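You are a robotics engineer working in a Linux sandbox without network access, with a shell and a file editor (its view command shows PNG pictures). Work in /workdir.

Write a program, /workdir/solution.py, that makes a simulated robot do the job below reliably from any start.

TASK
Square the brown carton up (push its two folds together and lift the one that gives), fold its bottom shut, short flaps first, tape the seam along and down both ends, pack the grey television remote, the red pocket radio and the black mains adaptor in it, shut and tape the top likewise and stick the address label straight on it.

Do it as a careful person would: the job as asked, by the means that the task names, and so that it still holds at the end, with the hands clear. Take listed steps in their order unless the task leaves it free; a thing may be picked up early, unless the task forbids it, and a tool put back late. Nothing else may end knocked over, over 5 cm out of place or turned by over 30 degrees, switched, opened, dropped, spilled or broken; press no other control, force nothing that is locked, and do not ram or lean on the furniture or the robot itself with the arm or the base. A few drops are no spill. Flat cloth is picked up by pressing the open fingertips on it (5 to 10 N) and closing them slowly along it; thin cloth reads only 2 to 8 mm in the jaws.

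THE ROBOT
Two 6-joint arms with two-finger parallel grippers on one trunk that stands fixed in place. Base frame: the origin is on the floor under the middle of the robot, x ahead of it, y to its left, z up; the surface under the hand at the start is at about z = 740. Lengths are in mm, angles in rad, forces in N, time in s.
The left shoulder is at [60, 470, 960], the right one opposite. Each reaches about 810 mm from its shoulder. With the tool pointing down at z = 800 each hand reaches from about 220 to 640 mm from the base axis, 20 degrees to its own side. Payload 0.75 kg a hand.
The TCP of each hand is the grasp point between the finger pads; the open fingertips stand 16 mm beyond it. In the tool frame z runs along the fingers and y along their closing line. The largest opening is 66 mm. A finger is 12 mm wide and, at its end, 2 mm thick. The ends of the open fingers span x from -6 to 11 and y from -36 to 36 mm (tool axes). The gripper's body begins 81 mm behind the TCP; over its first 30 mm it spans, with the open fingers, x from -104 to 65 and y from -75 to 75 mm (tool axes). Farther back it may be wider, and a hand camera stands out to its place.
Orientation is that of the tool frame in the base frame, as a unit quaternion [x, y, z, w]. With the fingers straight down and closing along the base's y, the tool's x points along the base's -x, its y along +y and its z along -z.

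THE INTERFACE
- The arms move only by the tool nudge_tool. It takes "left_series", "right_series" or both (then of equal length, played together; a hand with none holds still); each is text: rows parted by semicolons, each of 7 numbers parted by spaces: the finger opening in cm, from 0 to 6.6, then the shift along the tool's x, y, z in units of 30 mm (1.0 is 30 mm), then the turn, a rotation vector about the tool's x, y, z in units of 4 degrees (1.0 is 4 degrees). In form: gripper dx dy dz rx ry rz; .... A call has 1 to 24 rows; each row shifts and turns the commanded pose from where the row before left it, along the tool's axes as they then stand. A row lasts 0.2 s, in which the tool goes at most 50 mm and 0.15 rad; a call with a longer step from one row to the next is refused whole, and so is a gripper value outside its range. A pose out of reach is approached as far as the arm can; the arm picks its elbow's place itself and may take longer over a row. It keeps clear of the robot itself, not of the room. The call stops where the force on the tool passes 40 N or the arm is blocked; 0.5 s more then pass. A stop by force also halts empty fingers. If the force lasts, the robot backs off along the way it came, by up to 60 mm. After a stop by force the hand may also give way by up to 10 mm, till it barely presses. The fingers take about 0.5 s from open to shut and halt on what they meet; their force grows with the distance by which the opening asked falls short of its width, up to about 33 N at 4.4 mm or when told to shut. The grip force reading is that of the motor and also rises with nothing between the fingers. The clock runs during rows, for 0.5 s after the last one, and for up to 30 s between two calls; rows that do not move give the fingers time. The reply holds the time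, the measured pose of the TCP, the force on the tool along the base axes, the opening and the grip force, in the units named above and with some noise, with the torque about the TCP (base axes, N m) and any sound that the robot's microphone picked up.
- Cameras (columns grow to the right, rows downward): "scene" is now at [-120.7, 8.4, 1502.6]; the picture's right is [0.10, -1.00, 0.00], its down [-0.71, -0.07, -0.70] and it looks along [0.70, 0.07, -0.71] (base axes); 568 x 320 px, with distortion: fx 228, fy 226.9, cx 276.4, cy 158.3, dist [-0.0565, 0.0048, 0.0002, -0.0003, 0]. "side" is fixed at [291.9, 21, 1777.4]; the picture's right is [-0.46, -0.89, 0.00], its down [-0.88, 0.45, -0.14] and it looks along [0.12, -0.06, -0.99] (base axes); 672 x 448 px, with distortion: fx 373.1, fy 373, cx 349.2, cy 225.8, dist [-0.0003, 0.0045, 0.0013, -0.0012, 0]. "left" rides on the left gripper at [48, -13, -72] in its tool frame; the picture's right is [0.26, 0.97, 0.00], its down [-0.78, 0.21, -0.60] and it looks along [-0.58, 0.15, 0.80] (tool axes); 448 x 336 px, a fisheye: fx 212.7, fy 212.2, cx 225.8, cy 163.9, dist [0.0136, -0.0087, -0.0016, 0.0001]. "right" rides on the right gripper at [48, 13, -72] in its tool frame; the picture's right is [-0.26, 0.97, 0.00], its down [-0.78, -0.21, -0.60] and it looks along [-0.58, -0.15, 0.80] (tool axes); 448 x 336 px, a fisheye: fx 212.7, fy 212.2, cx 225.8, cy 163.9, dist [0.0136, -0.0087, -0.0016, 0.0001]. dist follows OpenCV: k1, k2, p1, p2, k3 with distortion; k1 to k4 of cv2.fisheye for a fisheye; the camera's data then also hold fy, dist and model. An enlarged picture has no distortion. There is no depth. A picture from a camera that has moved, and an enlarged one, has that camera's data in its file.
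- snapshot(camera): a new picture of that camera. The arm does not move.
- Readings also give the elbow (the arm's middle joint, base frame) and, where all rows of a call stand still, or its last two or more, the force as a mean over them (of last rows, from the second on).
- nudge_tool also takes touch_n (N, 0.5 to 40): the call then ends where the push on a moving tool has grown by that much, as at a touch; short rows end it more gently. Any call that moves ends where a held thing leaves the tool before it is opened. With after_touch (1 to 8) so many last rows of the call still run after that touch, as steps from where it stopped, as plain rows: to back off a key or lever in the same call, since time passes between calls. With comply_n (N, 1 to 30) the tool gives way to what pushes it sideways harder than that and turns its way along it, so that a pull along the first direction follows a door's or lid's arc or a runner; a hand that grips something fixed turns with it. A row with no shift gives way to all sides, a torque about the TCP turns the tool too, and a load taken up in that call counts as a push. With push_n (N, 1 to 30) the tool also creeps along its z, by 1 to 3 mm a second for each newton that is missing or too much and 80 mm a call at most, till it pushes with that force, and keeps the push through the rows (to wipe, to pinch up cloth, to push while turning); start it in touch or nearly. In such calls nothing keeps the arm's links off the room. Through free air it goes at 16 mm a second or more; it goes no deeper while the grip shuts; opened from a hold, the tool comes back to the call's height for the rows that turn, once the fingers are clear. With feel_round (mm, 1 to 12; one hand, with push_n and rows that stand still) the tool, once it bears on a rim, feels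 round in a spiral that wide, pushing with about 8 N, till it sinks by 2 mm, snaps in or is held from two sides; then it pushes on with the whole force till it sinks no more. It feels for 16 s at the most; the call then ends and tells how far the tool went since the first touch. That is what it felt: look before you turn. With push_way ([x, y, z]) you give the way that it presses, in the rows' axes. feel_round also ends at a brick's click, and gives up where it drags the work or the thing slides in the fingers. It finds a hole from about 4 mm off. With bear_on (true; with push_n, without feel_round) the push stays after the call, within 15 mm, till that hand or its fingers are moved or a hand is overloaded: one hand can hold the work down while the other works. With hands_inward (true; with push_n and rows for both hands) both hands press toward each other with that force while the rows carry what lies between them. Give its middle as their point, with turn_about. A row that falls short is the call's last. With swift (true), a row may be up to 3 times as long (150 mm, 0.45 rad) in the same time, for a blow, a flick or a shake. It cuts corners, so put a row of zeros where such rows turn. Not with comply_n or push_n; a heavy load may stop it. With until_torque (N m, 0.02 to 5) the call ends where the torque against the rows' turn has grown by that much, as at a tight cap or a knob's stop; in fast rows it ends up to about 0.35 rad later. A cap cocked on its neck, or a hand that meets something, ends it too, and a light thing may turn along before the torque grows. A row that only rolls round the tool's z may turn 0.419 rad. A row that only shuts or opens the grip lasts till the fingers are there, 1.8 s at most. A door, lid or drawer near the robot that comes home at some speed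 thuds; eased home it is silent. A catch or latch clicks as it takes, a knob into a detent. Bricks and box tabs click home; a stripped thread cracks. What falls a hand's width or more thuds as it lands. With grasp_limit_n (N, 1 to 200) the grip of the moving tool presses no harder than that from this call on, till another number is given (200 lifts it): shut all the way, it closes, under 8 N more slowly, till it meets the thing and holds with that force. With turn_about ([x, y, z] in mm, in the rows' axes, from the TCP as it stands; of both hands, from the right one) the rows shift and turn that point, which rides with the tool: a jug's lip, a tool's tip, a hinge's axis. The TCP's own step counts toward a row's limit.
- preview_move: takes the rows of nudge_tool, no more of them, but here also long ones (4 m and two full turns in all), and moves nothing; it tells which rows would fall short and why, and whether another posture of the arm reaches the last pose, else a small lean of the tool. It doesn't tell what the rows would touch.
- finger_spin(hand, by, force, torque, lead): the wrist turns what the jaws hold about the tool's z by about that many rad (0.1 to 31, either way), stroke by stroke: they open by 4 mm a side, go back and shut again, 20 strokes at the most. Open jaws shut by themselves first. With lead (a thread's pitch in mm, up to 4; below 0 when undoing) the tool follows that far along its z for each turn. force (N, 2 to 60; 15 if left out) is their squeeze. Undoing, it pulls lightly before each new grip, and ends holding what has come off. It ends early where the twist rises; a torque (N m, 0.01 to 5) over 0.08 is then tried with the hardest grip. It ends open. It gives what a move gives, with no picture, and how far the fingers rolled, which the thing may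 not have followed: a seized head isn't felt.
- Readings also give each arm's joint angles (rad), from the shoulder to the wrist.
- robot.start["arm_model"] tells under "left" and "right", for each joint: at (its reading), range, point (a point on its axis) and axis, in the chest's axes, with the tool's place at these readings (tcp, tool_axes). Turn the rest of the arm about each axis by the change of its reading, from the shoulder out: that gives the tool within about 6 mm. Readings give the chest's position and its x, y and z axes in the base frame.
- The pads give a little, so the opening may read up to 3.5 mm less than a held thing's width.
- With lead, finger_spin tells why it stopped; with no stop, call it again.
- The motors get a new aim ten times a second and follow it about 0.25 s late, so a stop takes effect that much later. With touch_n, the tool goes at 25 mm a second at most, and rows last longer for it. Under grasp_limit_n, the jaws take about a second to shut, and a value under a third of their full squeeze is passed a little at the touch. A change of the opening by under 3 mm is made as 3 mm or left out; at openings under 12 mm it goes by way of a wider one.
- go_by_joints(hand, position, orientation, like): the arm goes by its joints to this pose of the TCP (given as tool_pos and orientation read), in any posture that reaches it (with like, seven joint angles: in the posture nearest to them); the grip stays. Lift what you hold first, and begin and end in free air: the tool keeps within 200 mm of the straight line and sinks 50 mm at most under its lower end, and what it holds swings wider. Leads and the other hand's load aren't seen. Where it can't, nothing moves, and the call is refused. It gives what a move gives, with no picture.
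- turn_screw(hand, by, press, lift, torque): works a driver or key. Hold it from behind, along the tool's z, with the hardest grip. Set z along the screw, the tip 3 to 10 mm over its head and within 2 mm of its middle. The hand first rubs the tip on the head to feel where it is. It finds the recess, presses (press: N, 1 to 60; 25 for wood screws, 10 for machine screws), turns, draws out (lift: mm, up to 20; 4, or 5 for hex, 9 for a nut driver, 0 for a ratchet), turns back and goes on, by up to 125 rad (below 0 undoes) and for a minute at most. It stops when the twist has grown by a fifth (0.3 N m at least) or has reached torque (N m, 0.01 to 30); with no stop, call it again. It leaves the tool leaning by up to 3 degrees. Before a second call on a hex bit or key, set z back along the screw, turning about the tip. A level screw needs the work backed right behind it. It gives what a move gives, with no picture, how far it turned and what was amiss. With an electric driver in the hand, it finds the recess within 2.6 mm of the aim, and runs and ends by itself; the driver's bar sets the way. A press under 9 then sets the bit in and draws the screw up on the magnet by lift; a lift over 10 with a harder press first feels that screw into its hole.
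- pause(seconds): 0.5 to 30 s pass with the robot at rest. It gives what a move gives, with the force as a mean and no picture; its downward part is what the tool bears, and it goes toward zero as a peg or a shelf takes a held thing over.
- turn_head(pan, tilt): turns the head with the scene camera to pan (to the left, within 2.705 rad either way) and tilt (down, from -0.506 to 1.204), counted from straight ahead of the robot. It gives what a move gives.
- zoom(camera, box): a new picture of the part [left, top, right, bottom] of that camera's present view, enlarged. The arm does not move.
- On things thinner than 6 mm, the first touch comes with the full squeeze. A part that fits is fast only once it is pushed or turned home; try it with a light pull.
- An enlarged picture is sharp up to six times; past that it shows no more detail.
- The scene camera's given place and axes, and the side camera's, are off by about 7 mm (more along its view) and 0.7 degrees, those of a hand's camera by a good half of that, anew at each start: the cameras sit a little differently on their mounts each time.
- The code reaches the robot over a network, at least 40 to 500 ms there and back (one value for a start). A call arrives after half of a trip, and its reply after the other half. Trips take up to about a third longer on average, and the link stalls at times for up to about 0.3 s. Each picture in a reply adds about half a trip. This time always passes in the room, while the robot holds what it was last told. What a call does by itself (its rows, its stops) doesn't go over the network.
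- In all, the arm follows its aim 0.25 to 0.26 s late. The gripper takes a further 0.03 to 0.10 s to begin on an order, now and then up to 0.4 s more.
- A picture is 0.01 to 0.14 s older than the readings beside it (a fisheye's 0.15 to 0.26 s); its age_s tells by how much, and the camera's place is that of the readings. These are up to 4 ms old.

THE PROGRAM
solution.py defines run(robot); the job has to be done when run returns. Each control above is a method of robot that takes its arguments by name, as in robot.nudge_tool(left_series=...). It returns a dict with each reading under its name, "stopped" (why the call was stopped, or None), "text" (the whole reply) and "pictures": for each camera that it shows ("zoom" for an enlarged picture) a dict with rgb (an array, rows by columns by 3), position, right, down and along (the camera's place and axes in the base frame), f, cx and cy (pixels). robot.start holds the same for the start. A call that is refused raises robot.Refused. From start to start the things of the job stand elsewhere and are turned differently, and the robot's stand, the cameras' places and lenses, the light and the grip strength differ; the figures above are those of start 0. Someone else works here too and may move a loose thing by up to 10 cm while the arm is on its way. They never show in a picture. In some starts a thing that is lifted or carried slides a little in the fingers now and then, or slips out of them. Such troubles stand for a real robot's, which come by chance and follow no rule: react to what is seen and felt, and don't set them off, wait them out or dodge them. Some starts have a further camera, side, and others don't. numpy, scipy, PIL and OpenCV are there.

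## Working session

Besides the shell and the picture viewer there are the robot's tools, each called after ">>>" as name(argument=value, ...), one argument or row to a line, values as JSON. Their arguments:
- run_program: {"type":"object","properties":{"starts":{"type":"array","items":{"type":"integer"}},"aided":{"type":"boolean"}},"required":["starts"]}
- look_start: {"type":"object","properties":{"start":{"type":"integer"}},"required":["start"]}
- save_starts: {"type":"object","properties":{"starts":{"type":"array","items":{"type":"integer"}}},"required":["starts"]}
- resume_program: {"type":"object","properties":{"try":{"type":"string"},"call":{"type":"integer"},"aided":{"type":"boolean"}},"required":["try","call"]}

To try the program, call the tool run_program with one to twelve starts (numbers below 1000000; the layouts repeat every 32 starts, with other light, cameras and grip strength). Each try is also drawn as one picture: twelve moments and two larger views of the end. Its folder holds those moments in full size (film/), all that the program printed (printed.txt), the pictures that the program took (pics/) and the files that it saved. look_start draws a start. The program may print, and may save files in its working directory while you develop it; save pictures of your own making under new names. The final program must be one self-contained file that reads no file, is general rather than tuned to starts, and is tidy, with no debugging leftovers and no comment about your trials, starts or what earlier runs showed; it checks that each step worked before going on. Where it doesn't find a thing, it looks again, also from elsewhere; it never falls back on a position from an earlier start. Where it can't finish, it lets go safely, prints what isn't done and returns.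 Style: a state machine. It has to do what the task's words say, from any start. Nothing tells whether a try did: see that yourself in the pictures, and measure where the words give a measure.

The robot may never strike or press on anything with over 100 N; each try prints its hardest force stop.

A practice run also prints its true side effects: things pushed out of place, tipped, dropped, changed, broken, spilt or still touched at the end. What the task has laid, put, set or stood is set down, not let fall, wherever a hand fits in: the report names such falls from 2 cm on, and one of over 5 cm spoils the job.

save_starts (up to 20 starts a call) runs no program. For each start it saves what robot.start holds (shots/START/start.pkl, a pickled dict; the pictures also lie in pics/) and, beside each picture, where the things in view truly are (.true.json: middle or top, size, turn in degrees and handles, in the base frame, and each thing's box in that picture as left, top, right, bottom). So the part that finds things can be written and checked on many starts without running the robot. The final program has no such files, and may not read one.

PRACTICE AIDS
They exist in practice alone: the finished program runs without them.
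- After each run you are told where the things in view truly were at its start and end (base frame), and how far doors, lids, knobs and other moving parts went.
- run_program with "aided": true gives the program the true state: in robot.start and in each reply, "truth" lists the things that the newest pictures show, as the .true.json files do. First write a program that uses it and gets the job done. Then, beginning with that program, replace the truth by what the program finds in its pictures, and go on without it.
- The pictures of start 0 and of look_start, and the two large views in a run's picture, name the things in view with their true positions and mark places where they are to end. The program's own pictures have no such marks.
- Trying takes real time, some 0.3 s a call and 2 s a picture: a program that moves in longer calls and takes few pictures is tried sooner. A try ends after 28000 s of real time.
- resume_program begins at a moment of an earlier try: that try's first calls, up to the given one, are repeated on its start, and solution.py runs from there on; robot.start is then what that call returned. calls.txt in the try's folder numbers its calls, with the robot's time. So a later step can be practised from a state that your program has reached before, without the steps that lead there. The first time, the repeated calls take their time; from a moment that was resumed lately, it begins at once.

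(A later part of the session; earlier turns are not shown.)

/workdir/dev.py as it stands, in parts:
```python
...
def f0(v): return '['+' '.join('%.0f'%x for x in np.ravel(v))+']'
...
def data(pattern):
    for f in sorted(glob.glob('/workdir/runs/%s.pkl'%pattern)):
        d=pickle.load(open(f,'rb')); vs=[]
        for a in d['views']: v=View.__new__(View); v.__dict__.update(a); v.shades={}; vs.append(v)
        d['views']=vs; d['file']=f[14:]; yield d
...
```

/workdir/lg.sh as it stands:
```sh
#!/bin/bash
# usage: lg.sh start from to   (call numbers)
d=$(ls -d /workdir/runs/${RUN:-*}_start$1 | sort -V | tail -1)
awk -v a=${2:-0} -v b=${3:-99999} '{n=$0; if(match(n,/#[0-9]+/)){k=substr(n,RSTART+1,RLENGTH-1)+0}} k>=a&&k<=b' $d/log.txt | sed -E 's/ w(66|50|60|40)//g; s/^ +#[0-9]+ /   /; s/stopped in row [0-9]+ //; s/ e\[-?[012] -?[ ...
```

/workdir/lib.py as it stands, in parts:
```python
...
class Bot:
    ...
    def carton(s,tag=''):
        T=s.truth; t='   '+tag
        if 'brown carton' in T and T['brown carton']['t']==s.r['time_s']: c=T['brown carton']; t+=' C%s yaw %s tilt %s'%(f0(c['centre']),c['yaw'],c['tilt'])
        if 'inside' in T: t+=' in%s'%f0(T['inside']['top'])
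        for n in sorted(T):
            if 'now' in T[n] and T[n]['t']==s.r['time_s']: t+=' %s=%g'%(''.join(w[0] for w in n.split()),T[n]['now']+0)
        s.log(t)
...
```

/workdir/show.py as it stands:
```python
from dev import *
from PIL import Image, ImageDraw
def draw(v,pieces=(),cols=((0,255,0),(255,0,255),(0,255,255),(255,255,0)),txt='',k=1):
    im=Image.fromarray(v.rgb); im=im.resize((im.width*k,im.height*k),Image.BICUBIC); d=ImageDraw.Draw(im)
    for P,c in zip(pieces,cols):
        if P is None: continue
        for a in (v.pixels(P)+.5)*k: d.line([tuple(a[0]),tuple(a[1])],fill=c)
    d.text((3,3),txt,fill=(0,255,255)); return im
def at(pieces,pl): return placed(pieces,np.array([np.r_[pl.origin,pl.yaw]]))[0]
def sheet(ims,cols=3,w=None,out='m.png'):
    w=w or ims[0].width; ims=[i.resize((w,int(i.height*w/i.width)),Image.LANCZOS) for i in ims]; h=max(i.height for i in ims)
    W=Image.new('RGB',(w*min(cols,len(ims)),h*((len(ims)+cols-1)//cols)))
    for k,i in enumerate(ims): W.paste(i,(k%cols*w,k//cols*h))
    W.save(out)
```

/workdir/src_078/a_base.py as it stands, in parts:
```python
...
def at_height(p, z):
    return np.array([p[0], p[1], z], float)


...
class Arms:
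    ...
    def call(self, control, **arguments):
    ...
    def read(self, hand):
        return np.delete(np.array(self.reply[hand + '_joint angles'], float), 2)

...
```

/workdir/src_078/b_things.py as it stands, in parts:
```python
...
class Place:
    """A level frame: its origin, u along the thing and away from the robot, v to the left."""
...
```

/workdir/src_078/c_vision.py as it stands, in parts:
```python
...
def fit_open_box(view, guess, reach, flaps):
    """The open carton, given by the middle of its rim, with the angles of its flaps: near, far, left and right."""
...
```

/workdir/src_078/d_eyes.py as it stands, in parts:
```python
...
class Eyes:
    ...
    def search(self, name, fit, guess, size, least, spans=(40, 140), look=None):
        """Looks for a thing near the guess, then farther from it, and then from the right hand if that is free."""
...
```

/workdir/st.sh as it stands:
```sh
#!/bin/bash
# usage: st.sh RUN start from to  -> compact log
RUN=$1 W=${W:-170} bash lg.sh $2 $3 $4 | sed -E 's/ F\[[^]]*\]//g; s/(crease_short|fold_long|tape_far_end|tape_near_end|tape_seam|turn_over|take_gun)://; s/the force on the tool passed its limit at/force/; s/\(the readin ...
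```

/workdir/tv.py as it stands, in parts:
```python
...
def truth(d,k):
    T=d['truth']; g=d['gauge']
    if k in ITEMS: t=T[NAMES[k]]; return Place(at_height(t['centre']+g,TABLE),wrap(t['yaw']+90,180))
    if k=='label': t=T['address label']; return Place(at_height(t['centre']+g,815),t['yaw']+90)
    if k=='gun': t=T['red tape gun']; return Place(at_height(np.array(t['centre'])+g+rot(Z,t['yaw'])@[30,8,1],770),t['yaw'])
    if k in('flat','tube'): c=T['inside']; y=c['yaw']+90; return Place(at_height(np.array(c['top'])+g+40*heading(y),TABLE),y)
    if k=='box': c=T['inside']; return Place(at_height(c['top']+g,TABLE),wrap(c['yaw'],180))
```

```bash
cd /workdir && grep -nE '^== ' runs/078_start70/log.txt | tail -12; W=190 ./st.sh 078 70 474 510
```

```text
356:== pack call 373 t 662
376:== pack call 392 t 693
397:== pack call 412 t 725
399:== fold_short call 413 t 725
465:== fold_long call 484 t 892
482:== take_gun call 501 t 921
494:== tape call 517 t 940
534:== check_tape call 557 t 999
540:== fold_long call 566 t 1017
557:== check_tape call 581 t 1047
563:== fold_long call 590 t 1065
578:== check_tape call 603 t 1092
#474 299 |R[502 -185 910] w52 || in[404 -189 748] y-8 sq92 bt-27 ft-15 lt84 rt82
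#475 300 |R[501 -185 840] w52
#476 301 |R[502 -183 811] e[0 0 3] w52 || in[404 -189 748] y-8 sq92 bt-27 ft-15 lt84 rt115
   STOP (right hand) left
#478 302 |R[502 -182 811] e[1 1 3] w21 || in[400 -189 748] y-7 sq92 bt-27 ft-15 lt84 rt134
#480 304 |R[501 -182 812] e[-0 2 4] w44 || in[399 -189 748] y-7 sq92 bt-27 ft-15 lt84 rt119
#481 305 |R[494 -183 941] e[-3 0 10] w44 || in[399 -189 748] y-7 sq92 bt-27 ft-15 lt84 rt82
#482 fold_short:244 |R[325 -539 1060] e[-4 -1 5] || in[399 -189 748] y-7 sq92 bt-27 lt84 rt82
   see open carton (1) [395 -184] y-7 s0.71 [86 97 -13 -28] err[-1 0] -0.3
== fold_long call 484 t 892
#485 335 |L[422 -24 933] e[1 0 8] |R[376 -327 925] || in[399 -189 748] y-7 sq92 bt-27 ft-15 lt84 rt82
#486 336 |L[421 -42 883] e[2 -0 8] |R[379 -311 875]
#487 339 |L[416 -67 886] |R[382 -288 883] e[0 -2 -3] || in[399 -189 748] y-7 sq92 bt-17 ft-15 lt84 rt82
#488 339 |L[414 -82 889] |R[384 -268 892] || in[400 -186 748] y-8 sq92 ft-4 lt84 rt82
#489 339 |L[414 -101 890] e[3 2 1] |R[388 -249 889] || in[400 -188 748] y-8 sq91 bt19 ft11 lt85 rt82
   STOP (left hand): force 40 N 
#491 339 |L[416 -113 885] e[8 8 5] w59 |R[393 -237 886] e[4 -7 6] || in[403 -194 748] y-8 sq91 bt32 ft19 lt86 rt83
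   STOP (left hand): force 40 N 
#493 339 |L[403 -140 880] e[-4 -4 13] |R[392 -208 874] e[0 8 8] || in[391 -205 748] y-3 sq91 bt51 ft33 lt88 rt86
#494 339 |L[394 -152 848] e[-11 -6 -0] |R[392 -203 853] e[-0 4 4] || in[389 -240 748] y5 sq91 bt47 ft15 lt87 rt86
#495 340 |L[405 -147 845] |R[393 -199 838] e[-0 4 3] || in[391 -246 748] y3 sq91 bt60 ft13 lt88 rt87
#496 341 |L[327 -172 840] e[1 3 -8] || in[390 -256 748] y6 sq91 bt63 ft13 lt88 rt88
#497 342 |L[324 -175 841] || in[390 -257 748] y7 sq91 bt63 ft13 lt88 rt88
#498 343 |L[319 -165 825] e[-4 9 -15] || in[390 -257 748] y7 sq91 bt64 ft13 lt88 rt88
#499 345 |R[390 -246 904] e[2 -3 9] || in[390 -259 748] y6 sq91 bt34 ft13 lt86 rt84
#500 346 |R[326 -540 1062] e[-4 -2 7]
== take_gun call 501 t 921
   see shut carton (6) [392 -254] y7 s0.37 err[4 0] 0.7
   see gun (1) [547 -545] y10 s0.90 err[8 5] 1.2 old
#509 366 |R[456 -586 840]
#510 367 |R[456 -587 808]
```

```bash
cd /workdir && cat > t12.py <<'EOF'
import re,sys,glob
for f in sorted(glob.glob('runs/%s/log.txt'%sys.argv[1])):
    txt=open(f).read()
    for m in re.finditer(r'== fold_short call.*?== fold_long call (\d+)(.*?)(?=\n== |\Z)',txt,re.S):
        b=m.group(2); out=[]
        first=re.search(r'\|\| (.*)',b).group(1)
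        for l in b.split('\n'):
            if 'STOP' in l: out.append('!'+l.split('(')[1][0])
            r=re.search(r'fold_long:339 \|L\[.*?F\[(\S+) (\S+) (\S+)\].*?\|R.*?F\[(\S+) (\S+) (\S+)\]',l)
            if r: out.append('%d/%d'%(sum(float(x)**2 for x in r.groups()[:3])**.5,sum(float(x)**2 for x in r.groups()[3:])**.5))
        ins=re.findall(r'in\[(\S+ \S+) \S+\] (y\S+)',b)
        print(f[14:16],m.group(1),first,'|',' '.join(out),'|',ins[-1])
EOF
python3 t12.py '078*'
```

```text
64 127 in[352 -173 901] y-9 sq88 bb16 fb15 lb87 rb88 | 26/15 29/15 28/17 23/11 | ('340 -173', 'y-9')
64 444 in[323 -183 748] y-11 sq92 bt-28 ft-13 lt86 rt82 | 17/10 22/13 25/13 !l 26/17 26/16 19/13 | ('319 -193', 'y-12')
65 127 in[405 -175 901] y-9 sq88 bb13 fb12 lb88 rb88 | 29/15 27/15 30/17 26/12 | ('396 -170', 'y-8')
65 427 in[394 -184 748] y-16 sq90 bt-28 ft-16 lt86 rt86 | 22/11 26/12 30/12 30/15 31/14 20/15 | ('393 -182', 'y-16')
66 129 in[349 -172 901] y-7 sq89 bb15 fb14 lb83 rb85 | 27/14 !l 27/7 28/14 25/12 | ('337 -167', 'y-7')
66 517 in[339 -172 748] y-11 sq92 bt-28 ft-14 lt84 rt84 | 18/8 22/12 26/13 24/14 28/14 24/13 | ('336 -169', 'y-11')
67 179 in[408 -174 901] y-9 sq87 bb13 fb12 rb88 | 33/16 35/16 34/14 28/12 | ('402 -167', 'y-8')
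67 450 in[397 -188 748] y-17 sq89 bt-28 ft-19 lt87 rt87 | 22/12 30/13 30/13 33/14 28/17 28/15 | ('398 -184', 'y-17')
69 142 in[373 -172 901] y-8 sq88 bb14 fb13 lb86 | 28/14 29/14 29/13 26/10 | ('360 -166', 'y-7')
69 459 in[367 -185 748] y-11 sq92 bt-28 ft-13 lt83 rt85 | 20/9 25/12 28/15 31/15 28/13 26/14 | ('366 -180', 'y-12')
70 172 in[414 -172 901] y-6 sq89 bb13 fb12 lb81 rb87 | 30/16 !l !l 34/23 !l 32/17 27/11 | ('398 -167', 'y-3')
70 484 in[399 -189 748] y-7 sq92 bt-27 ft-15 lt84 rt82 | 20/9 25/11 29/14 !l 36/21 !l 27/12 32/11 | ('390 -259', 'y6')
71 219 in[367 -177 901] y-7 sq89 bb14 fb12 ft2 lb83 rb81 | 25/16 !l 40/26 !l 23/12 20/10 | ('356 -177', 'y-3')
71 504 in[359 -190 748] y-13 sq91 bt-28 ft-15 lt85 rt87 | 18/11 21/13 25/14 27/16 25/13 23/15 | ('355 -183', 'y-13')
73 132 in[361 -176 901] y-9 sq87 bb14 fb13 | 27/17 26/17 27/15 25/13 | ('355 -172', 'y-8')
74 156 in[402 -168 901] y-9 sq89 bb12 fb13 lb86 rb82 | 28/18 !l 35/24 !l 31/18 24/10 | ('383 -175', 'y-7')
74 532 in[398 -194 748] y-6 sq92 bt-28 ft-16 lt81 | 20/8 25/10 27/19 !l !l !l 31/17 28/14 25/11 | ('404 -180', 'y-7')
78 127 in[364 -164 901] y-10 sq87 bb14 fb13 rb88 | 27/17 28/17 27/19 22/12 | ('358 -163', 'y-9')
78 428 in[350 -175 748] y-17 sq89 bt-27 ft-16 lt87 rt87 | 19/13 23/14 26/14 27/12 26/15 24/13 | ('349 -173', 'y-18')
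80 128 in[395 -184 901] y-11 sq88 bb14 fb14 lb87 rb85 | 27/17 31/18 28/17 25/9 | ('382 -184', 'y-10')
80 411 in[381 -198 748] y-8 sq92 bt-27 ft-15 lt86 rt86 | 19/9 22/10 26/15 29/16 30/16 26/13 | ('381 -198', 'y-9')
85 130 in[395 -221 901] y-11 sq88 bb14 fb13 lb88 rb86 | 25/17 28/17 27/12 16/12 | ('394 -219', 'y-10')
```

```bash
cd /workdir && cat > t13.py <<'EOF'
import re,sys,glob
for f in sorted(glob.glob('runs/%s/log.txt'%sys.argv[1])):
    L=open(f).read().split('\n'); out=[]
    for i,l in enumerate(L):
        if 'crease_short:302' in l:
            m=re.search(r'R\[(\S+) (\S+) (\S+)\].* w(\d+)',l); a=[x for x in re.findall(r' ([lr][tb])(\d+)',l) if int(x[1])>100]
            if not a: out.append('?'); continue
            rest=[re.search(' %s(\d+)'%a[0][0],k) for k in L[i+1:i+5] if 'crease_short:305' in k]
            out.append('%s z%s w%s %s>%s'%(a[0][0],m.group(3),m.group(4),a[0][1],rest[0].group(1) if rest and rest[0] else '90'))
    print(f[14:16],' | '.join(out))
EOF
python3 t13.py '078*' 2>/dev/null
```

```text
64 rb z881 w21 142>99 | lb z880 w21 141>87 | lt z808 w22 139>86 | rt z808 w21 140>82 | rt z809 w22 137>82 | rt z810 w21 137>82
65 rb z879 w22 142>88 | lb z880 w22 142>87 | lt z808 w22 138>86 | rt z808 w22 140>86
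66 rb z880 w23 138>98 | lb z881 w22 138>82 | lt z807 w22 137>84 | rt z808 w22 136>84
67 rb z879 w22 144>90 | ? | ? | lb z880 w21 147>90 | lt z807 w21 144>87 | rt z808 w20 144>87
69 rb z879 w20 144>90 | lb z879 w21 143>86 | lt z807 w21 140>84 | rt z808 w21 140>85
70 rb z879 w20 142>88 | lb z881 w21 143>81 | lb z881 w21 139>81 | lb z881 w20 140>81 | lt z807 w21 140>85 | rt z808 w21 138>82 | rt z811 w21 134>82
71 rb z879 w21 143>94 | lb z881 w21 141>81 | lb z881 w21 141>83 | lt z807 w20 140>85 | rt z808 w19 143>87
73 rb z878 w21 147>90 | lb z878 w22 146>90
74 rb z879 w21 142>82 | lb z881 w20 142>99 | lt z807 w22 138>81
78 rb z880 w22 141>100 | lb z879 w22 144>90 | lt z807 w20 142>87 | rt z808 w20 143>87
80 rb z878 w21 146>85 | lb z880 w22 141>87 | lt z808 w20 141>86 | rt z809 w22 139>86
85 rb z880 w22 143>86 | lb z881 w22 143>88
```

```bash
cd /workdir && W=200 ./st.sh 078 69 474 560 | cut -c1-200
```

```text
   see shut carton (2) [367 -178] y-11 s0.38 err[1 1] 0.6
   see gun (1) [495 -512] y3 s0.90 err[7 4] 0.0 old
#477 366 |R[401 -543 839]
#478 367 |R[401 -542 810]
#479 368 |R[401 -542 808]
   see gun (1) [496 -513] y3 s0.83 err[8 3] 0.3
#481 370 |R[401 -542 778]
#482 371 |R[400 -545 748]
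#483 372 gun[-7 -3 1] a-1 b-0 T0.01 d0 |R[401 -545 748] w22
   STOP (right hand) left
   >>  the arm was (right hand) left
#485 rise:75 |L[294 -166 921] e[0 1 13] || in[366 -180 748] y-12 sq90 bt53 ft53 lt88 rt88
#486 return_gun:454 |L[328 402 1057] e[-1 1 3]
#488 return_gun:459 gun[91 148 36] a79 b1 T0.03 d0 |R[463 -421 989] e[0 0 6] w0
#489 return_gun:460 gun[70 151 37] a79 b1 T-0.02 d0 |R[464 -421 970] w0
   STOP (right hand): force 50 N (the readin
   STOP (right hand): force 48 N (the reading
   >> letting go: the arm was (right hand): force 48 N 
#492 withdraw:66 gun[-11 -3 -32] a-1 b-2 T0.02 d0 |R[403 -519 786] e[2 1 3] w14 || in[366 -180 748] y-12 sq90 bt53 lt88 rt88
#493 rise:75 gun[-7 -6 -271] a-1 b-1 T0.02 d0 |R[402 -518 1023] e[1 1 5] w14 || in[366 -180 748] y-12 sq90 bt53 ft53 lt88 rt88
#494 let_go:58 |R[328 -537 1059] e[-1 1 5] || in[366 -180 748] y-12 sq90 bt53 lt88 rt88
== take_gun call 495 t 951
   see shut carton (2) [367 -179] y-12 s0.35 err[1 1] 0.3
   see gun (1) [494 -490] y-0 s0.89 err[6 4] 0.9
#499 366 |R[399 -516 839] || in[366 -180 748] y-12 sq90 bt53 ft53 lt88 rt88
#500 367 |R[397 -515 808] || in[366 -180 748] y-12 sq90 bt53 lt88 rt88
#501 368 |R[397 -515 807]
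   see gun (1) [495 -491] y-0 s0.83 err[7 3] 0.8
#503 370 |R[397 -515 778]
#504 371 |R[398 -515 748]
#505 372 gun[-8 -5 1] a-1 b-0 T0.04 d0 |R[399 -516 748] w22
#506 375 gun[-6 -4 -8] a-0 b2 T0.16 d0 |R[463 -420 962] e[-0 1 -6] w22 || in[366 -180 748] y-12 sq90 bt53 ft53 lt88 rt88
#507 376 gun[-5 -3 -10] a0 b3 T0.12 d0 |R[466 -421 1181] e[3 -0 -7] w22 || in[366 -180 748] y-12 sq90 bt53 ft53 rt88
== tape call 507 t 971
#508 tape:389 gun[152 8 78] a0 b3 T0.07 d0 |R[153 -3 72] e[1 2 -8] w22 || in[366 -180 748] y-12 sq90 bt53 ft53 lt88 rt88
   >> roller [ 2. 10.  0.] 0.88
#510 tape:389 gun[151 -3 72] a0 b-0 T0.06 d0 |R[151 -4 67] e[2 3 -15] w22
   >> roller [3. 1. 0.] 0.85
#512 407 gun[144 -6 -35] a-0 b-1 T0.09 d0 |R[145 -5 -41] e[0 0 -7] w22
#513 408 gun[137 -0 -42] a0 b-0 T0.09 d0 |R[138 -1 -48] w22
#514 409 gun[125 -3 -47] a-0 b-1 T0.12 d0 |R[126 -2 -53] e[1 0 -6] w22
#515 409 gun[125 -3 -47] a0 b-1 T-0.19 d0 |R[125 -3 -53] e[2 -2 -4] w22
#516 409 gun[125 -2 -47] a0 b-0 T-0.23 d0 |R[124 -3 -53] e[3 -2 -4] w22 || in[364 -180 748] y-12 sq90 bt53 ft53 lt88 rt88
#517 412 gun[125 -2 -47] a0 b-1 T-0.19 d0 |R[124 -2 -52] e[0 -1 -3] w22
#518 412 gun[125 -5 -41] a-4 b-1 T-0.28 d5 |R[126 -2 -52] e[1 0 -3] w22 || in[350 -178 748] y-11 sq90 bt53 ft53 lt88 rt88
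#519 412 gun[126 -9 -38] a-9 b-2 T-0.24 d10 |R[125 -1 -54] e[0 0 -5] w22 || in[334 -176 748] y-10 sq90 bt53 ft53 lt88 rt88
#520 412 gun[124 -10 -29] a-14 b-3 T-0.36 d15 |R[126 -2 -53] e[1 0 -4] w22 || in[321 -174 748] y-10 sq90 bt53 ft53 rt88
#521 412 gun[125 -12 -21] a-19 b-4 T-0.37 d20 |R[127 -2 -53] e[1 -1 -4] w22 || in[306 -172 748] y-10 sq90 bt53 ft53 rt88
#522 412 gun[126 -17 -16] a-22 b-5 T-0.66 d25 |R[131 -2 -53] e[2 -1 -4] w22 || in[300 -170 748] y-10 sq90 bt53 ft53 rt88
#523 412 gun[124 -16 -1] a-22 b-5 T-0.37 d25 |R[129 -3 -40] e[2 -2 -3] w22
#524 412 gun[116 -15 11] a-23 b-4 T-0.15 d25 |R[122 -3 -29] e[0 -1 -5] w22 || in[300 -170 748] y-10 sq90 bt53 ft53 lt88 rt88
#525 412 gun[116 -15 20] a-23 b-4 T-0.13 d25 |R[122 -4 -20] e[0 -1 -7] w22
#526 414 gun[182 -15 32] a1 b-4 T0.01 d0 |R[116 -2 26] e[0 1 -6] w22
   >> roller [  5. -10.   0.] 0.84
#528 419 gun[169 -6 31] a1 b-1 T-0.05 d0 |R[102 -2 27] w22
#529 420 gun[172 -6 8] a1 b-1 T-0.00 d0 |R[103 -1 4] w22
#530 420 gun[170 -4 -0] a1 b-1 T0.01 d0 |R[103 0 -4] w22
#531 420 gun[170 -6 -9] a1 b-1 T0.04 d0 |R[102 -0 -13] w22 || in[300 -170 748] y-10 sq90 bt53 ft53 rt88
#532 420 gun[168 -6 -17] a0 b-2 T0.04 d0 |R[102 -0 -21] w22
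   >> tape: the roller is not on the lid
#533 rise:75 gun[167 -7 64] a1 b-1 T0.03 d0 |R[99 -3 60] e[0 3 -12] w22 || in[300 -170 748] y-10 sq90 bt53 ft53 lt88 rt88
#534 return_gun:458 gun[169 -231 83] a1 b-1 T0.04 d0 |R[110 -227 79] e[2 1 -5] w22 || in[300 -170 748] y-10 sq90 bt53 ft53 rt88
#535 return_gun:459 gun[170 -232 -60] a1 b-1 T0.04 d0 |R[109 -227 -64] e[1 1 -3] w22 || in[300 -170 748] y-10 sq90 bt53 ft53 lt88 rt88
#536 return_gun:460 gun[170 -229 -73] a1 b-1 T0.04 d0 |R[111 -224 -78] w22
#537 return_gun:461 gun[356 -324 -69] a-1 b-6 T0.10 d0 |R[305 -314 -89] e[-3 2 1] w22 || in[300 -170 748] y-10 sq90 bt53 rt88
#538 return_gun:463 |R[305 -314 -89] e[-4 1 0]
#539 return_gun:464 |R[310 -315 1] || in[300 -170 748] y-10 sq90 bt53 ft53 lt88 rt88
#540 return_gun:465 |R[225 -354 303] || in[300 -170 748] y-10 sq90 bt53 rt88
#541 let_go:58 |L[329 402 1057]
#543 let_go:58 |R[225 -354 303]
== check_tape call 543 t 1025
   see shut carton (6) [320 -84] y-14 s0.32 err[21 86] -3.9
#551 check_tape:471 |R[545 -199 1014] || in[300 -170 748] y-10 sq90 bt53 ft53 lt88 rt88
#552 check_tape:471 |R[545 -198 1015]
#554 check_tape:471 |R[329 -539 1055] || in[300 -170 748] y-10 sq90 bt53 rt88
   >> covered 0.0 0.5 1.0
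== fold_long call 554 t 1044
#555 335 |L[362 72 925] |R[285 -225 925] || in[300 -170 748] y-10 sq90 bt53 ft53 lt88 rt88
#556 336 |L[358 56 876] |R[290 -209 875]
#557 339 |L[354 31 885] |R[297 -182 886]
#558 339 |L[350 13 891] |R[299 -165 891]
#559 339 |L[345 -4 888] |R[305 -146 889]
#560 339 |L[341 -22 879] |R[309 -130 879]
```

```bash
cd /workdir && grep -nE '^== ' runs/078_start85/log.txt | tail -14; W=200 ./st.sh 078 85 222 330 | cut -c1-170 | grep -v 'turn_over' | head -120
```

```text
116:== take_gun call 143 t 282
128:== tape call 155 t 301
185:== return_gun call 201 t 365
196:== check_tape call 212 t 393
202:== turn_over call 221 t 410
222:== find_side call 240 t 444
223:== spread call 241 t 444
230:== pack call 249 t 467
248:== pack call 265 t 491
262:== pack call 277 t 506
282:== pack call 297 t 540
293:== pack call 311 t 556
304:== pack call 323 t 570
315:== pack call 335 t 584
   see remote (1) [362 10] y-4 s0.84 err[-2 -1] 0.1
   see radio (1) [330 -68] y5 s0.83 err[2 0] 0.1
   see adaptor (1) [507 -49] y159 s0.88 err[-1 -1] -0.3
#225 506 |L[413 -88 960] w0 |R[366 -345 956]
#226 507 |L[407 -115 853] w0 |R[372 -322 851] e[1 -3 2]
#227 508 |L[405 -128 850] w0 |R[375 -303 845]
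#228 511 |L[404 -138 848] w0 |R[379 -295 846] e[3 -2 -0] || in[395 -217 901] y-10 sq88
#229 511 |L[409 -136 846] e[6 7 -4] w0 |R[381 -292 845] e[4 -3 -1] || in[397 -215 901] y-11 sq88
#230 515 |L[412 -135 860] e[9 8 -15] w0 |R[380 -290 868] e[3 -1 -3] || in[396 -208 917] y-10 t85 sq88
#231 517 |L[411 -134 906] e[10 9 -8] w0 |R[377 -289 908] || in[368 -204 947] y-9 t85 sq88
#232 517 |L[409 -136 915] e[10 7 -2] w0 |R[374 -290 911] || in[347 -204 933] y-9 t88 sq88
#233 517 |L[408 -137 877] e[10 8 -3] w0 |R[373 -290 874] || in[340 -203 867] y61 t89 sq88
#234 517 |L[405 -136 888] e[9 8 -8] w0 |R[371 -291 890] || in[344 -208 856] y-10 t89 sq88
#235 517 |L[401 -137 874] e[6 7 -4] w0 |R[368 -292 873] || in[361 -215 818] y-10 t87 sq88
#236 517 |L[400 -137 826] e[7 8 -5] w0 |R[368 -292 824] e[2 -1 -3] || in[392 -222 760] y-10 t85 sq88
#237 518 |L[399 -138 805] e[7 7 -3] w0 |R[369 -292 804] w65 || in[394 -217 748] y-11 sq88
#238 519 |L[396 -116 807] e[-2 2 -6] w0 |R[363 -319 807]
#239 520 |L[400 -93 933] e[-1 2 -6] w0 |R[357 -342 935]
#240 521 |L[328 403 1055] |R[327 -538 1055]
== find_side call 240 t 444
== spread call 241 t 444
   see open carton (1) [392 -215] y-11 s0.73 [-2 4 -2 0] err[5 1] -0.3
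#244 spread:548 |L[406 -154 949] e[-3 -0 -1] |R[383 -262 951]
#245 spread:549 |L[404 -155 899] e[-4 -1 8] |R[381 -261 893]
#246 spread:550 |L[416 -114 879] e[-1 -4 13] |R[372 -317 860] e[1 -0 5] || in[394 -216 748] y-11 sq88 bt-53 ft-39
#248 spread:552 |L[420 -107 975] e[3 3 -1] |R[371 -321 962] e[-0 -4 -3] || in[390 -212 748] y-13 sq88 bt-28 ft-20
#249 spread:553 |L[327 400 1058] e[-2 -1 3] |R[328 -539 1054] || in[390 -212 748] y-13 sq88 bt-28
== pack call 249 t 467
   see open carton (1) [388 -210] y-13 s0.62 [18 4 -17 -28] err[4 1] 0.4
   see remote (1) [362 10] y-4 s0.84 err[-2 -1] 0.1
   see radio (1) [330 -67] y5 s0.82 err[1 1] 0.1
   see adaptor (1) [507 -49] y159 s0.87 err[-1 -1] -0.3
#254 pick:621 |R[349 -39 947] || in[390 -212 748] y-13 sq88 bt-28 ft-20 rem[370 10 750] y-4 rad[335 -69 754] y5 ada[515 -49 755] y-21
#255 pick:622 |R[360 5 862] e[-2 -5 2] || in[390 -212 748] y-13 sq88 ft-20
#256 pick:623 |R[360 5 861] e[-2 -5 1]
   see remote (1) [361 13] y-4 s0.76 err[-2 2] -0.2
#258 pick:624 |R[360 10 787] e[-1 -3 2] || in[390 -212 748] y-13 sq88 ft-20 rem[424 37 750] y-4
#259 pick:625 |R[361 12 784] || in[390 -212 748] y-13 sq88 ft-20 rem[442 46 750] y-4
#260 pick:625 |R[361 14 786] || in[390 -212 748] y-13 sq88 ft-20
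#261 pick:626 |R[365 19 761] e[3 6 14] w65 || in[390 -212 748] y-13 sq88 ft-20 rem[445 50 750] y-4
   >> pack: a finger is not down beside the remote
#262 let_go:58 |L[325 401 1057] e[-4 -0 2] || in[390 -212 748] y-13 sq88 ft-20
#263 withdraw:66 |R[365 19 761] e[3 6 14] w65
#264 rise:75 |R[350 -4 1005] || in[390 -212 748] y-13 sq88 bt-28 ft-20 rem[442 46 750] y-3
#265 let_go:58 |R[326 -540 1055] e[-3 -1 1] || in[390 -212 748] y-13 sq88 bt-28
== pack call 265 t 491
   see open carton (1) [387 -211] y-13 s0.63 [16 4 -18 -29] err[4 -0] 0.1
   see remote (1) [409 47] y178 s0.76 err[-27 -0] 0.6
   see radio (1) [328 -67] y5 s0.82 err[0 1] 0.1
   see adaptor (1) [507 -49] y-21 s0.87 err[-1 -1] -0.3
#270 pick:621 |L[403 48 882] e[-6 1 2] || in[390 -212 748] y-13 sq88 bt-28 ft-20
#271 pick:622 |L[403 46 862] e[-6 -1 2]
#272 pick:623 |L[403 46 861] e[-6 -1 1]
   see remote (1)
   >> pack: the remote has been moved
#274 withdraw:66 |L[403 46 861] e[-6 -1 1]
#275 rise:75 |L[394 59 1020] e[-2 -3 1]
#276 let_go:58 |L[327 405 1056] e[-1 3 2] || in[390 -212 748] y-13 sq88 bt-28
#277 let_go:58 |R[325 -540 1054] e[-4 -1 -0]
== pack call 277 t 506
   see open carton (1) [386 -213] y-14 s0.65 [19 4 2 -26] err[3 -2] -0.9
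   see remote (1) [433 46] y-2 s0.84 err[-2 -1] 0.9
   see radio (1) [329 -68] y5 s0.82 err[1 0] -0.3
   see adaptor (1) [507 -49] y-201 s0.86 err[-1 -1] -0.1
#282 pick:621 |R[334 -59 945] || in[390 -212 748] y-13 sq88 bt-28 ft-20
#283 pick:622 |R[344 -12 862] e[-0 -3 2] || in[390 -212 748] y-13 sq88 ft-20
#284 pick:623 |R[343 -10 862]
   see radio (1) [329 -66] y6 s0.79 err[0 2] 0.7
#286 pick:624 |R[328 -68 784] || in[388 -247 748] y-3 sq88 ft-18
#287 pick:625 |R[328 -68 785] || in[388 -248 748] y-3 sq88 ft-18
#288 pick:625 |R[331 -65 788] e[2 1 3]
#289 pick:626 |R[329 -65 748]
#290 pick:629 |R[329 -65 747] w56 || in[388 -248 748] y-3 sq88 ft-18 rad[335 -67 754] y5
#291 pick:641 |R[335 -12 785] e[-7 -4 -0] w56 || in[388 -248 748] y-3 sq88 ft-18 rad[342 -14 791] y5
#293 shift_item:650 |R[345 -416 788] e[-1 -2 3] w56 || in[395 -199 774] y-5 t111 sq88 bt-32 rad[349 -417 795] y-1
#294 shift_item:652 |R[347 -414 747] w56 || in[409 -179 797] y-9 t132 sq88 bt-30 rad[350 -415 754] y-1
#295 shift_item:654 |R[346 -413 747] || in[411 -171 798] y-9 t133 sq88 bt-29 rad[351 -415 754] y-1
#296 shift_item:655 |R[335 -463 944] || in[415 -143 748] y-9 sq88 bt-28
#297 shift_item:656 |R[326 -535 1051] e[-3 3 -4]
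== pack call 297 t 540
   see open carton (3) [412 -141] y-8 s0.65 [17 4 -16 -29] err[3 1] 1.0
   see remote (1) [433 46] y-2 s0.84 err[-2 -1] 0.9
   see radio (1) [347 -412] y-1 s0.83 err[3 2] 0.2
#306 pack:572 |R[379 -169 1015] e[-4 -3 1] || in[415 -143 748] y-9 sq88 bt-28 ft-18
#307 pack:572 |R[379 -168 1015] e[-4 -2 1]
#309 pack:572 |R[329 -539 1057] || in[415 -143 748] y-9 sq88 bt-28
   see adaptor (4)
   >> pack: the adaptor is not to be seen
#310 let_go:58 |L[325 406 1057] e[-4 5 2]
#311 let_go:58 |R[327 -540 1055]
== pack call 311 t 556
   see open carton (1) [411 -141] y-8 s0.66 [17 4 -16 -29] err[3 1] 1.0
   see remote (1) [433 46] y-2 s0.84 err[-2 -1] 0.9
   see radio (1) [347 -412] y-1 s0.82 err[3 2] -0.2
#318 pack:572 |R[382 -169 1014] e[-1 -3 0] || in[415 -143 748] y-9 sq88 bt-28 ft-18
#319 pack:572 |R[382 -167 1014]
#321 pack:572 |R[328 -539 1059] e[-1 -1 4] || in[415 -143 748] y-9 sq88 bt-28
   see adaptor (4)
   >> pack: the adaptor is not to be seen
#322 let_go:58 |L[325 406 1057] e[-4 5 3]
#323 let_go:58 |R[327 -540 1058] e[-2 -2 3]
== pack call 323 t 570
   see open carton (1) [412 -142] y-8 s0.66 [16 4 -17 -28] err[4 0] 0.9
   see remote (1) [433 46] y-2 s0.84 err[-2 -1] 0.9
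   see radio (1) [345 -412] y1 s0.83 err[1 2] 1.6
#330 pack:572 |R[379 -170 1015] e[-4 -4 1] || in[415 -143 748] y-9 sq88 bt-28 ft-18
```

```bash
cd /workdir && cat t6.py tv.py; grep -n -A12 'recentre' runs/07[0-8]*/log.txt | grep -E 'recentre|see open' | cut -c1-190 | head -30
```

```text
from show import *
from tv import truth
import time
ims=[]; bad=0
for d in data('0[6-9]*/data/*_open-carton'):
    if 'inside' not in d['truth']: continue
    T=truth(d,'box'); rim=835.5 if d['upright'] else 907.5; T=Place(at_height(T.origin,rim),T.yaw)
    v=d['views'][0]; n=d['file'].replace('data/','').replace('_open-carton.pkl','').replace('start','')
    w='top' if d['upright'] else 'bottom'; tr=d['truth']
    ang=lambda k:(tr[k+' '+w+' flap']['now'] if k+' '+w+' flap' in tr and tr[k+' '+w+' flap']['t']>d['t']-3 else np.nan)
    names=('left','right','front','back') if d['upright'] else ('right','left','front','back')
    A=np.array([ang(k) for k in names])
    if d['state']=='fold_long' and (A[2]>80 or d['flaps'][2]==50): continue
    g=Place(T.at(8,-9),T.yaw+3); t=time.time()
    p=fit_open_box(v,g,40,d['flaps']); e=np.nan_to_num(p.flaps-A); pe=T.local(p.origin)[:2]
    if abs(e).max()>14 or abs(pe).max()>8 or p.score<.6 or len(sys.argv)>1: print(n,d['state'][:9],int(d['upright']),f0(A),f0(p.flaps),f0(pe),f1(p.yaw-T.yaw),'%.2f'%p.score)
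print(time.time()-t)
from show import *
import time
def truth(d,k):
    T=d['truth']; g=d['gauge']
    if k in ITEMS: t=T[NAMES[k]]; return Place(at_height(t['centre']+g,TABLE),wrap(t['yaw']+90,180))
    if k=='label': t=T['address label']; return Place(at_height(t['centre']+g,815),t['yaw']+90)
    if k=='gun': t=T['red tape gun']; return Place(at_height(np.array(t['centre'])+g+rot(Z,t['yaw'])@[30,8,1],770),t['yaw'])
    if k in('flat','tube'): c=T['inside']; y=c['yaw']+90; return Place(at_height(np.array(c['top'])+g+40*heading(y),TABLE),y)
    if k=='box': c=T['inside']; return Place(at_height(c['top']+g,TABLE),wrap(c['yaw'],180))
runs/078_start67/log.txt:143:#172 recentre:261 |R[351 -243 1023] e[0 -0 1] F[-11 -9 -5] w44
runs/078_start67/log.txt:144:#173 recentre:262 |R[349 -242 959] e[-2 1 -0] F[-0 -0 5] w44
runs/078_start67/log.txt:145:#174 recentre:263 |R[349 -242 958] e[-3 0 -2] F[-2 -2 3] w2 || in[364 -166 901] y-7 sq88 rb88
runs/078_start67/log.txt:146:#175 recentre:264 |R[386 -253 959] e[-0 -1 -0] F[-12 -7 -5] w2 || in[404 -179 901] y-9 sq88 rb88
runs/078_start67/log.txt:147:#176 recentre:265 |R[387 -254 959] e[1 -1 -1] F[-10 -6 -3] w40
runs/078_start67/log.txt:148:#177 recentre:266 |R[387 -254 1028] e[1 -2 -2] F[1 1 -7] w40
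runs/078_start67/log.txt:149:#178 recentre:267 |R[328 -537 1054] e[-1 2 -0] F[11 -2 6] w66
runs/078_start67/log.txt-150-  #179 see open carton (1) [404 -179] y-9 s0.72 [90 86 4 -2] err[-5 3] -0.4
```

```bash
cd /workdir && cat > t6.py <<'EOF'
from show import *
from tv import truth
import time
from multiprocessing import Pool
def one(f):
  for d in data(f):
    if 'inside' not in d['truth']: return
    T=truth(d,'box'); rim=835.5 if d['upright'] else 907.5; T=Place(at_height(T.origin,rim),T.yaw)
    v=d['views'][0]; n=d['file'].replace('data/','').replace('_open-carton.pkl','').replace('start','')
    w='top' if d['upright'] else 'bottom'; tr=d['truth']
    ang=lambda k:(tr[k+' '+w+' flap']['now'] if k+' '+w+' flap' in tr else np.nan)
    names=('left','right','front','back') if d['upright'] else ('right','left','front','back')
    A=np.array([ang(k) for k in names])
    if d['state'] not in('fold_short','stand'): return
    g=Place(T.at(8,-9),T.yaw+3); r=[]
    for pr in (0,0),(86,86):
        p=fit_open_box(v,g,20,list(pr)+list(d['flaps'][2:])); r.append(p.flaps[:2])
    return n,int(d['upright']),A,np.array(r)
fs=[f[14:-4] for f in sorted(glob.glob('/workdir/runs/0[67][78]*/data/*_open-carton.pkl'))]
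bad=N=0
for r in Pool(2).map(one,fs):
    if r:
        e=np.nan_to_num(r[3]-r[2][:2]); N+=1
        if abs(e).max()>12: bad+=1; print(r[0],r[1],f0(r[2]),f0(r[3]))
print(bad,N)
EOF
time python3 t6.py
```

```text
067_33/083 0 [0 -0 0 -0] [-2 0 106 1]
067_33/084 0 [0 -0 0 -0] [-4 1 106 1]
067_33/105 0 [81 0 0 -0] [17 0 82 0]
067_33/123 0 [85 0 0 -0] [15 0 84 0]
067_33/124 0 [85 0 0 -0] [15 1 86 0]
067_33/142 0 [84 88 0 -0] [14 88 85 84]
067_38/084 0 [0 -0 0 -1] [3 5 102 98]
067_38/085 0 [0 -0 0 -1] [3 6 102 100]
067_38/103 0 [94 -0 0 -1] [2 3 94 2]
067_38/104 0 [94 -0 0 -1] [4 2 78 -3]
067_38/124 0 [84 86 0 -1] [11 84 85 84]
067_38/348 1 [-0 0 -14 -27] [6 1 104 87]
067_38/366 1 [84 0 -14 -27] [19 2 85 88]
067_38/367 1 [84 0 -14 -27] [18 2 85 88]
067_38/387 1 [84 77 -14 -27] [13 79 85 75]
067_38/405 1 [84 80 -14 -27] [23 1 84 78]
067_38/425 1 [84 82 -14 -27] [16 82 83 78]
067_39/113 0 [0 0 0 -1] [-2 2 108 3]
067_39/114 0 [0 0 0 -1] [-2 2 108 3]
067_39/133 0 [95 -0 0 -1] [6 2 96 2]
067_39/157 0 [84 22 0 -1] [23 20 84 22]
067_39/166 0 [84 22 0 -1] [22 22 84 21]
067_51/086 0 [0 -0 0 -0] [-3 3 108 3]
067_51/087 0 [0 -0 0 -0] [-6 4 109 2]
067_51/105 0 [101 -0 0 -0] [2 4 102 3]
067_51/106 0 [101 -0 0 -0] [2 4 101 3]
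067_51/124 0 [88 91 0 -0] [90 11 90 89]
067_53/084 0 [0 -0 0 0] [-4 6 106 6]
067_53/085 0 [0 -0 0 0] [-7 7 88 6]
067_53/105 0 [86 -0 0 0] [8 6 92 8]
067_53/106 0 [86 -0 0 0] [8 7 93 7]
067_53/124 0 [86 21 0 0] [8 28 86 16]
067_55/084 0 [0 -0 0 0] [-6 5 108 4]
067_55/085 0 [0 -0 0 0] [-4 4 108 4]
067_55/105 0 [88 -0 0 0] [10 4 92 3]
067_55/106 0 [88 -0 0 0] [8 5 90 0]
067_55/124 0 [87 90 0 0] [8 89 92 89]
067_59/096 0 [0 0 0 0] [-3 2 108 2]
067_59/097 0 [0 0 0 0] [1 -3 109 -2]
067_59/117 0 [100 0 0 0] [4 2 101 2]
067_59/118 0 [100 0 0 0] [6 2 98 -0]
067_59/138 0 [88 88 0 0] [16 84 89 84]
078_64/083 0 [0 -0 0 -0] [-4 1 110 0]
078_64/084 0 [0 -0 0 -0] [-4 1 110 -0]
078_64/105 0 [99 -0 0 -0] [6 0 100 1]
078_64/106 0 [99 -0 0 -0] [5 1 102 2]
078_64/127 0 [88 87 0 -0] [15 84 88 84]
078_64/357 1 [0 0 -13 -28] [10 1 102 82]
078_64/378 1 [86 0 -13 -28] [24 0 86 80]
078_64/379 1 [86 0 -13 -28] [24 0 87 80]
078_64/402 1 [86 82 -13 -28] [25 79 88 80]
078_64/423 1 [86 82 -13 -28] [24 79 87 79]
078_64/444 1 [86 82 -13 -28] [25 78 86 78]
078_65/083 0 [0 -0 0 -1] [-2 2 103 94]
078_65/084 0 [0 -0 0 -1] [-4 1 103 2]
078_65/105 0 [88 -0 0 -1] [11 1 87 92]
078_65/106 0 [88 -0 0 -1] [88 -0 88 92]
078_65/384 1 [-0 0 -16 -28] [-2 2 61 88]
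078_65/405 1 [86 0 -16 -28] [18 86 86 86]
078_65/406 1 [86 0 -16 -28] [18 -0 88 86]
078_65/427 1 [86 86 -16 -28] [18 83 86 82]
078_66/083 0 [0 -0 0 -0] [-3 4 109 3]
078_66/084 0 [0 -0 0 -0] [-4 4 109 4]
078_66/106 0 [98 0 0 -0] [6 4 100 2]
078_66/129 0 [85 82 0 -0] [17 14 88 82]
078_66/474 1 [1 0 -14 -28] [-2 4 103 83]
078_66/495 1 [84 0 -14 -28] [21 4 86 82]
078_66/496 1 [84 0 -14 -28] [24 2 88 83]
078_66/517 1 [84 84 -14 -28] [24 82 86 82]
078_67/083 0 [0 0 0 -0] [-6 2 104 92]
078_67/084 0 [0 0 0 -0] [-4 2 104 2]
078_67/105 0 [90 0 0 -0] [8 0 90 -0]
078_67/106 0 [90 0 0 -0] [11 1 92 89]
078_67/127 0 [89 24 0 -0] [13 24 96 26]
078_67/148 0 [88 54 0 -0] [13 20 92 62]
078_67/171 0 [88 89 0 -0] [15 13 86 83]
078_67/179 0 [88 89 0 -0] [7 87 91 87]
078_67/403 1 [0 0 -19 -28] [6 3 100 88]
078_67/426 1 [87 0 -19 -28] [15 2 88 86]
078_67/427 1 [87 0 -19 -28] [16 1 88 86]
078_67/450 1 [87 87 -19 -28] [15 84 88 84]
078_69/096 0 [0 0 0 0] [-4 2 108 2]
078_69/097 0 [0 0 0 0] [-4 3 106 2]
078_69/118 0 [89 0 0 0] [13 2 93 6]
078_69/119 0 [89 0 0 0] [12 3 91 2]
078_69/142 0 [88 86 0 0] [12 5 91 84]
078_69/412 1 [0 0 -13 -28] [-3 3 106 87]
078_69/435 1 [84 0 -13 -28] [22 84 86 84]
078_69/436 1 [84 0 -13 -28] [22 2 86 85]
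078_69/459 1 [83 85 -13 -28] [22 83 86 82]
078_70/084 0 [0 -0 0 -0] [-4 4 103 95]
078_70/085 0 [0 -0 0 -0] [-3 4 102 2]
078_70/106 0 [88 0 0 -0] [11 2 89 2]
078_70/107 0 [88 0 0 -0] [10 3 90 3]
078_70/130 0 [87 81 0 -0] [11 7 88 79]
078_70/151 0 [87 81 0 -0] [10 9 88 78]
078_70/172 0 [87 81 0 -0] [10 8 90 80]
078_70/414 1 [-0 0 -15 -27] [0 86 109 88]
078_70/437 1 [85 0 -15 -27] [16 3 87 88]
078_70/438 1 [85 0 -15 -27] [18 2 85 86]
078_70/461 1 [84 82 -15 -27] [19 79 86 80]
078_70/484 1 [84 82 -15 -27] [20 79 85 78]
078_71/150 0 [0 1 0 -0] [-5 7 105 2]
078_71/151 0 [0 1 0 -0] [-3 7 106 4]
078_71/174 0 [94 1 0 -0] [6 6 97 6]
078_71/175 0 [94 1 0 -0] [6 6 97 6]
078_71/198 0 [81 81 0 -0] [85 16 82 79]
078_71/219 0 [81 83 0 -0] [20 2 84 81]
078_71/457 1 [0 0 -15 -28] [4 4 105 85]
078_71/480 1 [85 0 -15 -28] [19 3 89 85]
078_71/481 1 [85 0 -15 -28] [19 0 89 85]
078_71/504 1 [85 87 -15 -28] [16 88 89 86]
078_73/086 0 [0 -0 0 -0] [-1 2 75 2]
078_73/110 0 [90 0 0 -0] [13 2 92 2]
078_73/111 0 [90 0 0 -0] [13 2 92 2]
078_73/132 0 [89 91 0 -0] [13 15 90 87]
078_74/108 0 [0 0 1 1] [-7 6 104 99]
078_74/109 0 [0 0 1 1] [-7 7 106 6]
078_74/132 0 [82 0 1 -1] [10 7 88 5]
078_74/133 0 [82 0 1 -1] [9 8 83 4]
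078_74/156 0 [81 99 0 -1] [10 24 88 100]
078_74/508 1 [0 0 -16 -28] [7 -5 98 88]
078_74/531 1 [81 0 -16 -28] [19 -6 88 89]
078_74/532 1 [81 0 -16 -28] [86 -8 86 88]
078_78/083 0 [0 -0 0 0] [-4 6 109 92]
078_78/084 0 [0 -0 0 0] [-4 6 78 -9]
078_78/105 0 [100 -0 0 0] [2 4 102 3]
078_78/106 0 [100 -0 0 0] [5 3 101 3]
078_78/127 0 [88 89 0 0] [10 90 92 89]
078_78/385 1 [-0 0 -16 -28] [9 4 101 83]
078_78/406 1 [87 0 -16 -28] [22 2 84 96]
078_78/407 1 [87 0 -16 -28] [18 4 88 82]
078_78/428 1 [87 87 -16 -27] [19 87 90 86]
078_80/084 0 [0 -0 0 -1] [-2 0 106 93]
078_80/085 0 [0 -0 0 -1] [-3 0 105 92]
078_80/106 0 [85 0 0 -1] [16 -1 85 90]
078_80/107 0 [85 0 0 -1] [15 -0 85 -0]
078_80/128 0 [85 87 0 -1] [15 84 84 84]
078_80/368 1 [1 0 -15 -27] [-1 0 104 86]
078_80/389 1 [86 0 -15 -27] [21 0 86 84]
078_80/390 1 [86 0 -15 -27] [21 1 86 84]
078_80/411 1 [86 86 -15 -27] [19 84 86 82]
078_85/084 0 [0 -0 0 -1] [-5 4 104 3]
078_85/085 0 [0 -0 0 -1] [-5 2 106 5]
078_85/108 0 [86 -0 0 -1] [9 4 90 6]
078_85/109 0 [86 -0 0 -1] [9 6 90 4]
078_85/130 0 [86 88 0 -1] [11 22 85 86]
147 151
real	0m39.343s
user	1m11.023s
sys	0m5.334s
```

```bash
cd /workdir && W=200 ./st.sh 078 67 106 150 | cut -c1-150; W=200 ./st.sh 067 53 106 125 | cut -c1-150
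```

```text
   see open carton (1) [398 -175] y-9 s0.69 [90 2 0 -2] err[-5 2] -0.7
#107 290 |R[509 -175 1005]
#108 291 |R[509 -174 954] e[-1 1 -3]
#109 292 |R[509 -174 952] e[-1 1 -5] w2 || in[399 -177 901] y-7 sq88
#110 293 |R[489 -174 955] e[1 -2 3] w2 || in[397 -179 904] y-7 sq87 lb21
#111 294 |R[468 -170 939] e[1 -2 4] w3 || in[394 -175 904] y-9 t92 sq87 lb50
#112 296 |R[469 -170 940] e[1 -2 4] w16 || in[384 -173 901] y-10 sq89 lb37
#113 297 |R[462 -166 925] e[1 2 3] w16 || in[379 -172 901] y-10 sq87 lb46
#114 296 |R[462 -165 926] e[2 2 3] w34 || in[377 -172 901] y-10 sq87 lb35
#115 297 |R[446 -166 906] e[-3 -0 -5] w34 || in[353 -168 901] y-9 sq87 lb24
#116 296 |R[445 -166 905] e[-4 0 -6] w45 || in[352 -168 901] y-9 sq87 lb24
#117 297 |R[443 -165 907] w45
#118 298 |R[444 -164 896] w45
#119 299 |R[499 -173 984] w52 || in[355 -168 901] y-9 sq87 lb19
#120 300 |R[499 -175 914] w52
#121 301 |R[503 -172 889] e[3 1 9] w51 || in[356 -167 902] y-9 sq87 lb25
#122 302 |R[500 -172 883] e[0 1 3] w21 || in[364 -168 907] y-9 sq87 lb36
#124 304 |R[499 -173 879] w44 || in[346 -166 901] y-9 sq87 lb26
#125 305 |R[497 -174 1002] w44 || in[346 -166 901] y-9 sq87 lb24
#126 fold_short:244 |R[328 -539 1053]
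   see open carton (1) [358 -168] y-6 s0.57 [102 30 -3 -2] err[7 1] 2.8
#128 290 |R[469 -164 1004]
#129 291 |R[470 -162 956]
#130 292 |R[470 -162 953] e[-1 2 -4] w0
#131 293 |R[449 -164 954] e[1 -3 2] w0 || in[345 -166 901] y-9 sq87 lb25
#132 294 |R[428 -158 941] e[0 1 5] w0 || in[345 -165 901] y-9 sq87 ft2 lb58
#133 296 |R[429 -158 941] e[1 1 5] w16 || in[344 -164 901] y-9 sq87 ft2 lb64
#134 297 |R[422 -158 926] e[2 0 3] w15 || in[342 -165 901] y-9 sq88 lb73
#135 296 |R[423 -158 928] e[3 0 5] w33 || in[338 -164 901] y-9 sq87 lb82
#136 297 |R[407 -156 910] w33 || in[317 -161 901] y-8 sq90 lb97
#137 296 |R[406 -156 908] e[-3 1 -3] w45 || in[314 -161 901] y-8 sq90 lb99
#138 297 |R[402 -156 906] w45 || in[312 -161 901] y-8 sq91
#139 298 |R[406 -154 906] e[2 2 11] w46 || in[315 -159 903] y-8 sq91 ft3 lb94
#140 299 |R[458 -164 984] w52 || in[317 -161 901] y-9 sq90 lb54
#141 300 |R[459 -164 914] w52
#142 301 |R[468 -160 905] e[7 2 25] w52 || in[326 -157 906] y-9 sq90 bt-4 ft5 lb54
#143 302 |R[468 -161 903] e[8 1 22] w20 || in[344 -161 915] y-9 sq90 bt-3 ft5 lb54
#145 304 |R[470 -161 905] e[9 1 25] w44 || in[333 -160 910] y-8 sq89 bt-3 ft4 lb54
#146 305 |R[456 -164 1001] w44 || in[356 -164 901] y-7 sq87 lb54
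#147 fold_short:244 |R[328 -538 1054]
   see open carton (1) [357 -162] y-7 s0.69 [93 65 0 -3] err[-4 5] -0.1
#149 290 |R[470 -162 1004]
#150 291 |R[468 -158 952] e[-2 1 -5]
   see open carton (1) [379 -215] y-11 s0.63 [92 6 -2 -0] err[2 1] -0.6
#107 266 |R[488 -220 1001]
#108 267 |R[493 -217 956]
#109 268 |R[492 -217 955] e[1 3 -0] w2 || in[388 -221 902] y-9 sq88 rb86
#110 269 |R[471 -217 952] w2 || in[387 -223 902] y-10 sq87 lb22 rb86
#111 270 |R[453 -208 940] e[1 3 4] w3 || in[386 -214 903] y-13 t91 sq87 bt-2 lb49 rb86
#112 271 |R[443 -211 928] w24 || in[374 -213 901] y-14 sq90 lb44 rb86
#113 272 |R[426 -206 916] e[-2 2 -3] w46 || in[350 -207 901] y-13 sq88 lb24 rb86
#114 273 |R[423 -208 923] w45 || in[348 -206 901] y-13 sq88 lb22 rb86
#115 274 |R[422 -207 895] w45 || in[340 -204 901] y-13 sq88 lb21 rb86
#116 275 |R[480 -220 982] e[-0 -3 -1] w52 || in[343 -204 901] y-13 sq88 lb18 rb86
#117 276 |R[481 -218 914] w52
#118 277 |R[478 -216 887] e[0 1 7] w52 || in[340 -203 901] y-12 sq88 lb24 rb86
#119 278 |R[480 -216 884] e[-2 2 4] w21 || in[349 -205 907] y-12 sq88 lb34 rb86
#121 280 |R[482 -215 885] e[0 2 5] w43 || in[347 -204 905] y-12 sq88 lb31 rb86
#122 281 |R[476 -217 1001] w44 || in[339 -203 901] y-12 sq88 lb21 rb86
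#123 fold_short:241 |R[330 -540 1053]
   see open carton (1) [339 -203] y-12 s0.59 [97 98 -2 1] err[9 -3] 0.2
== fold_long call 124 t 216
   see open carton (1) [332 -199] y-11 s0.57 [91 91 -0 -1] err[2 1] 0.5
```

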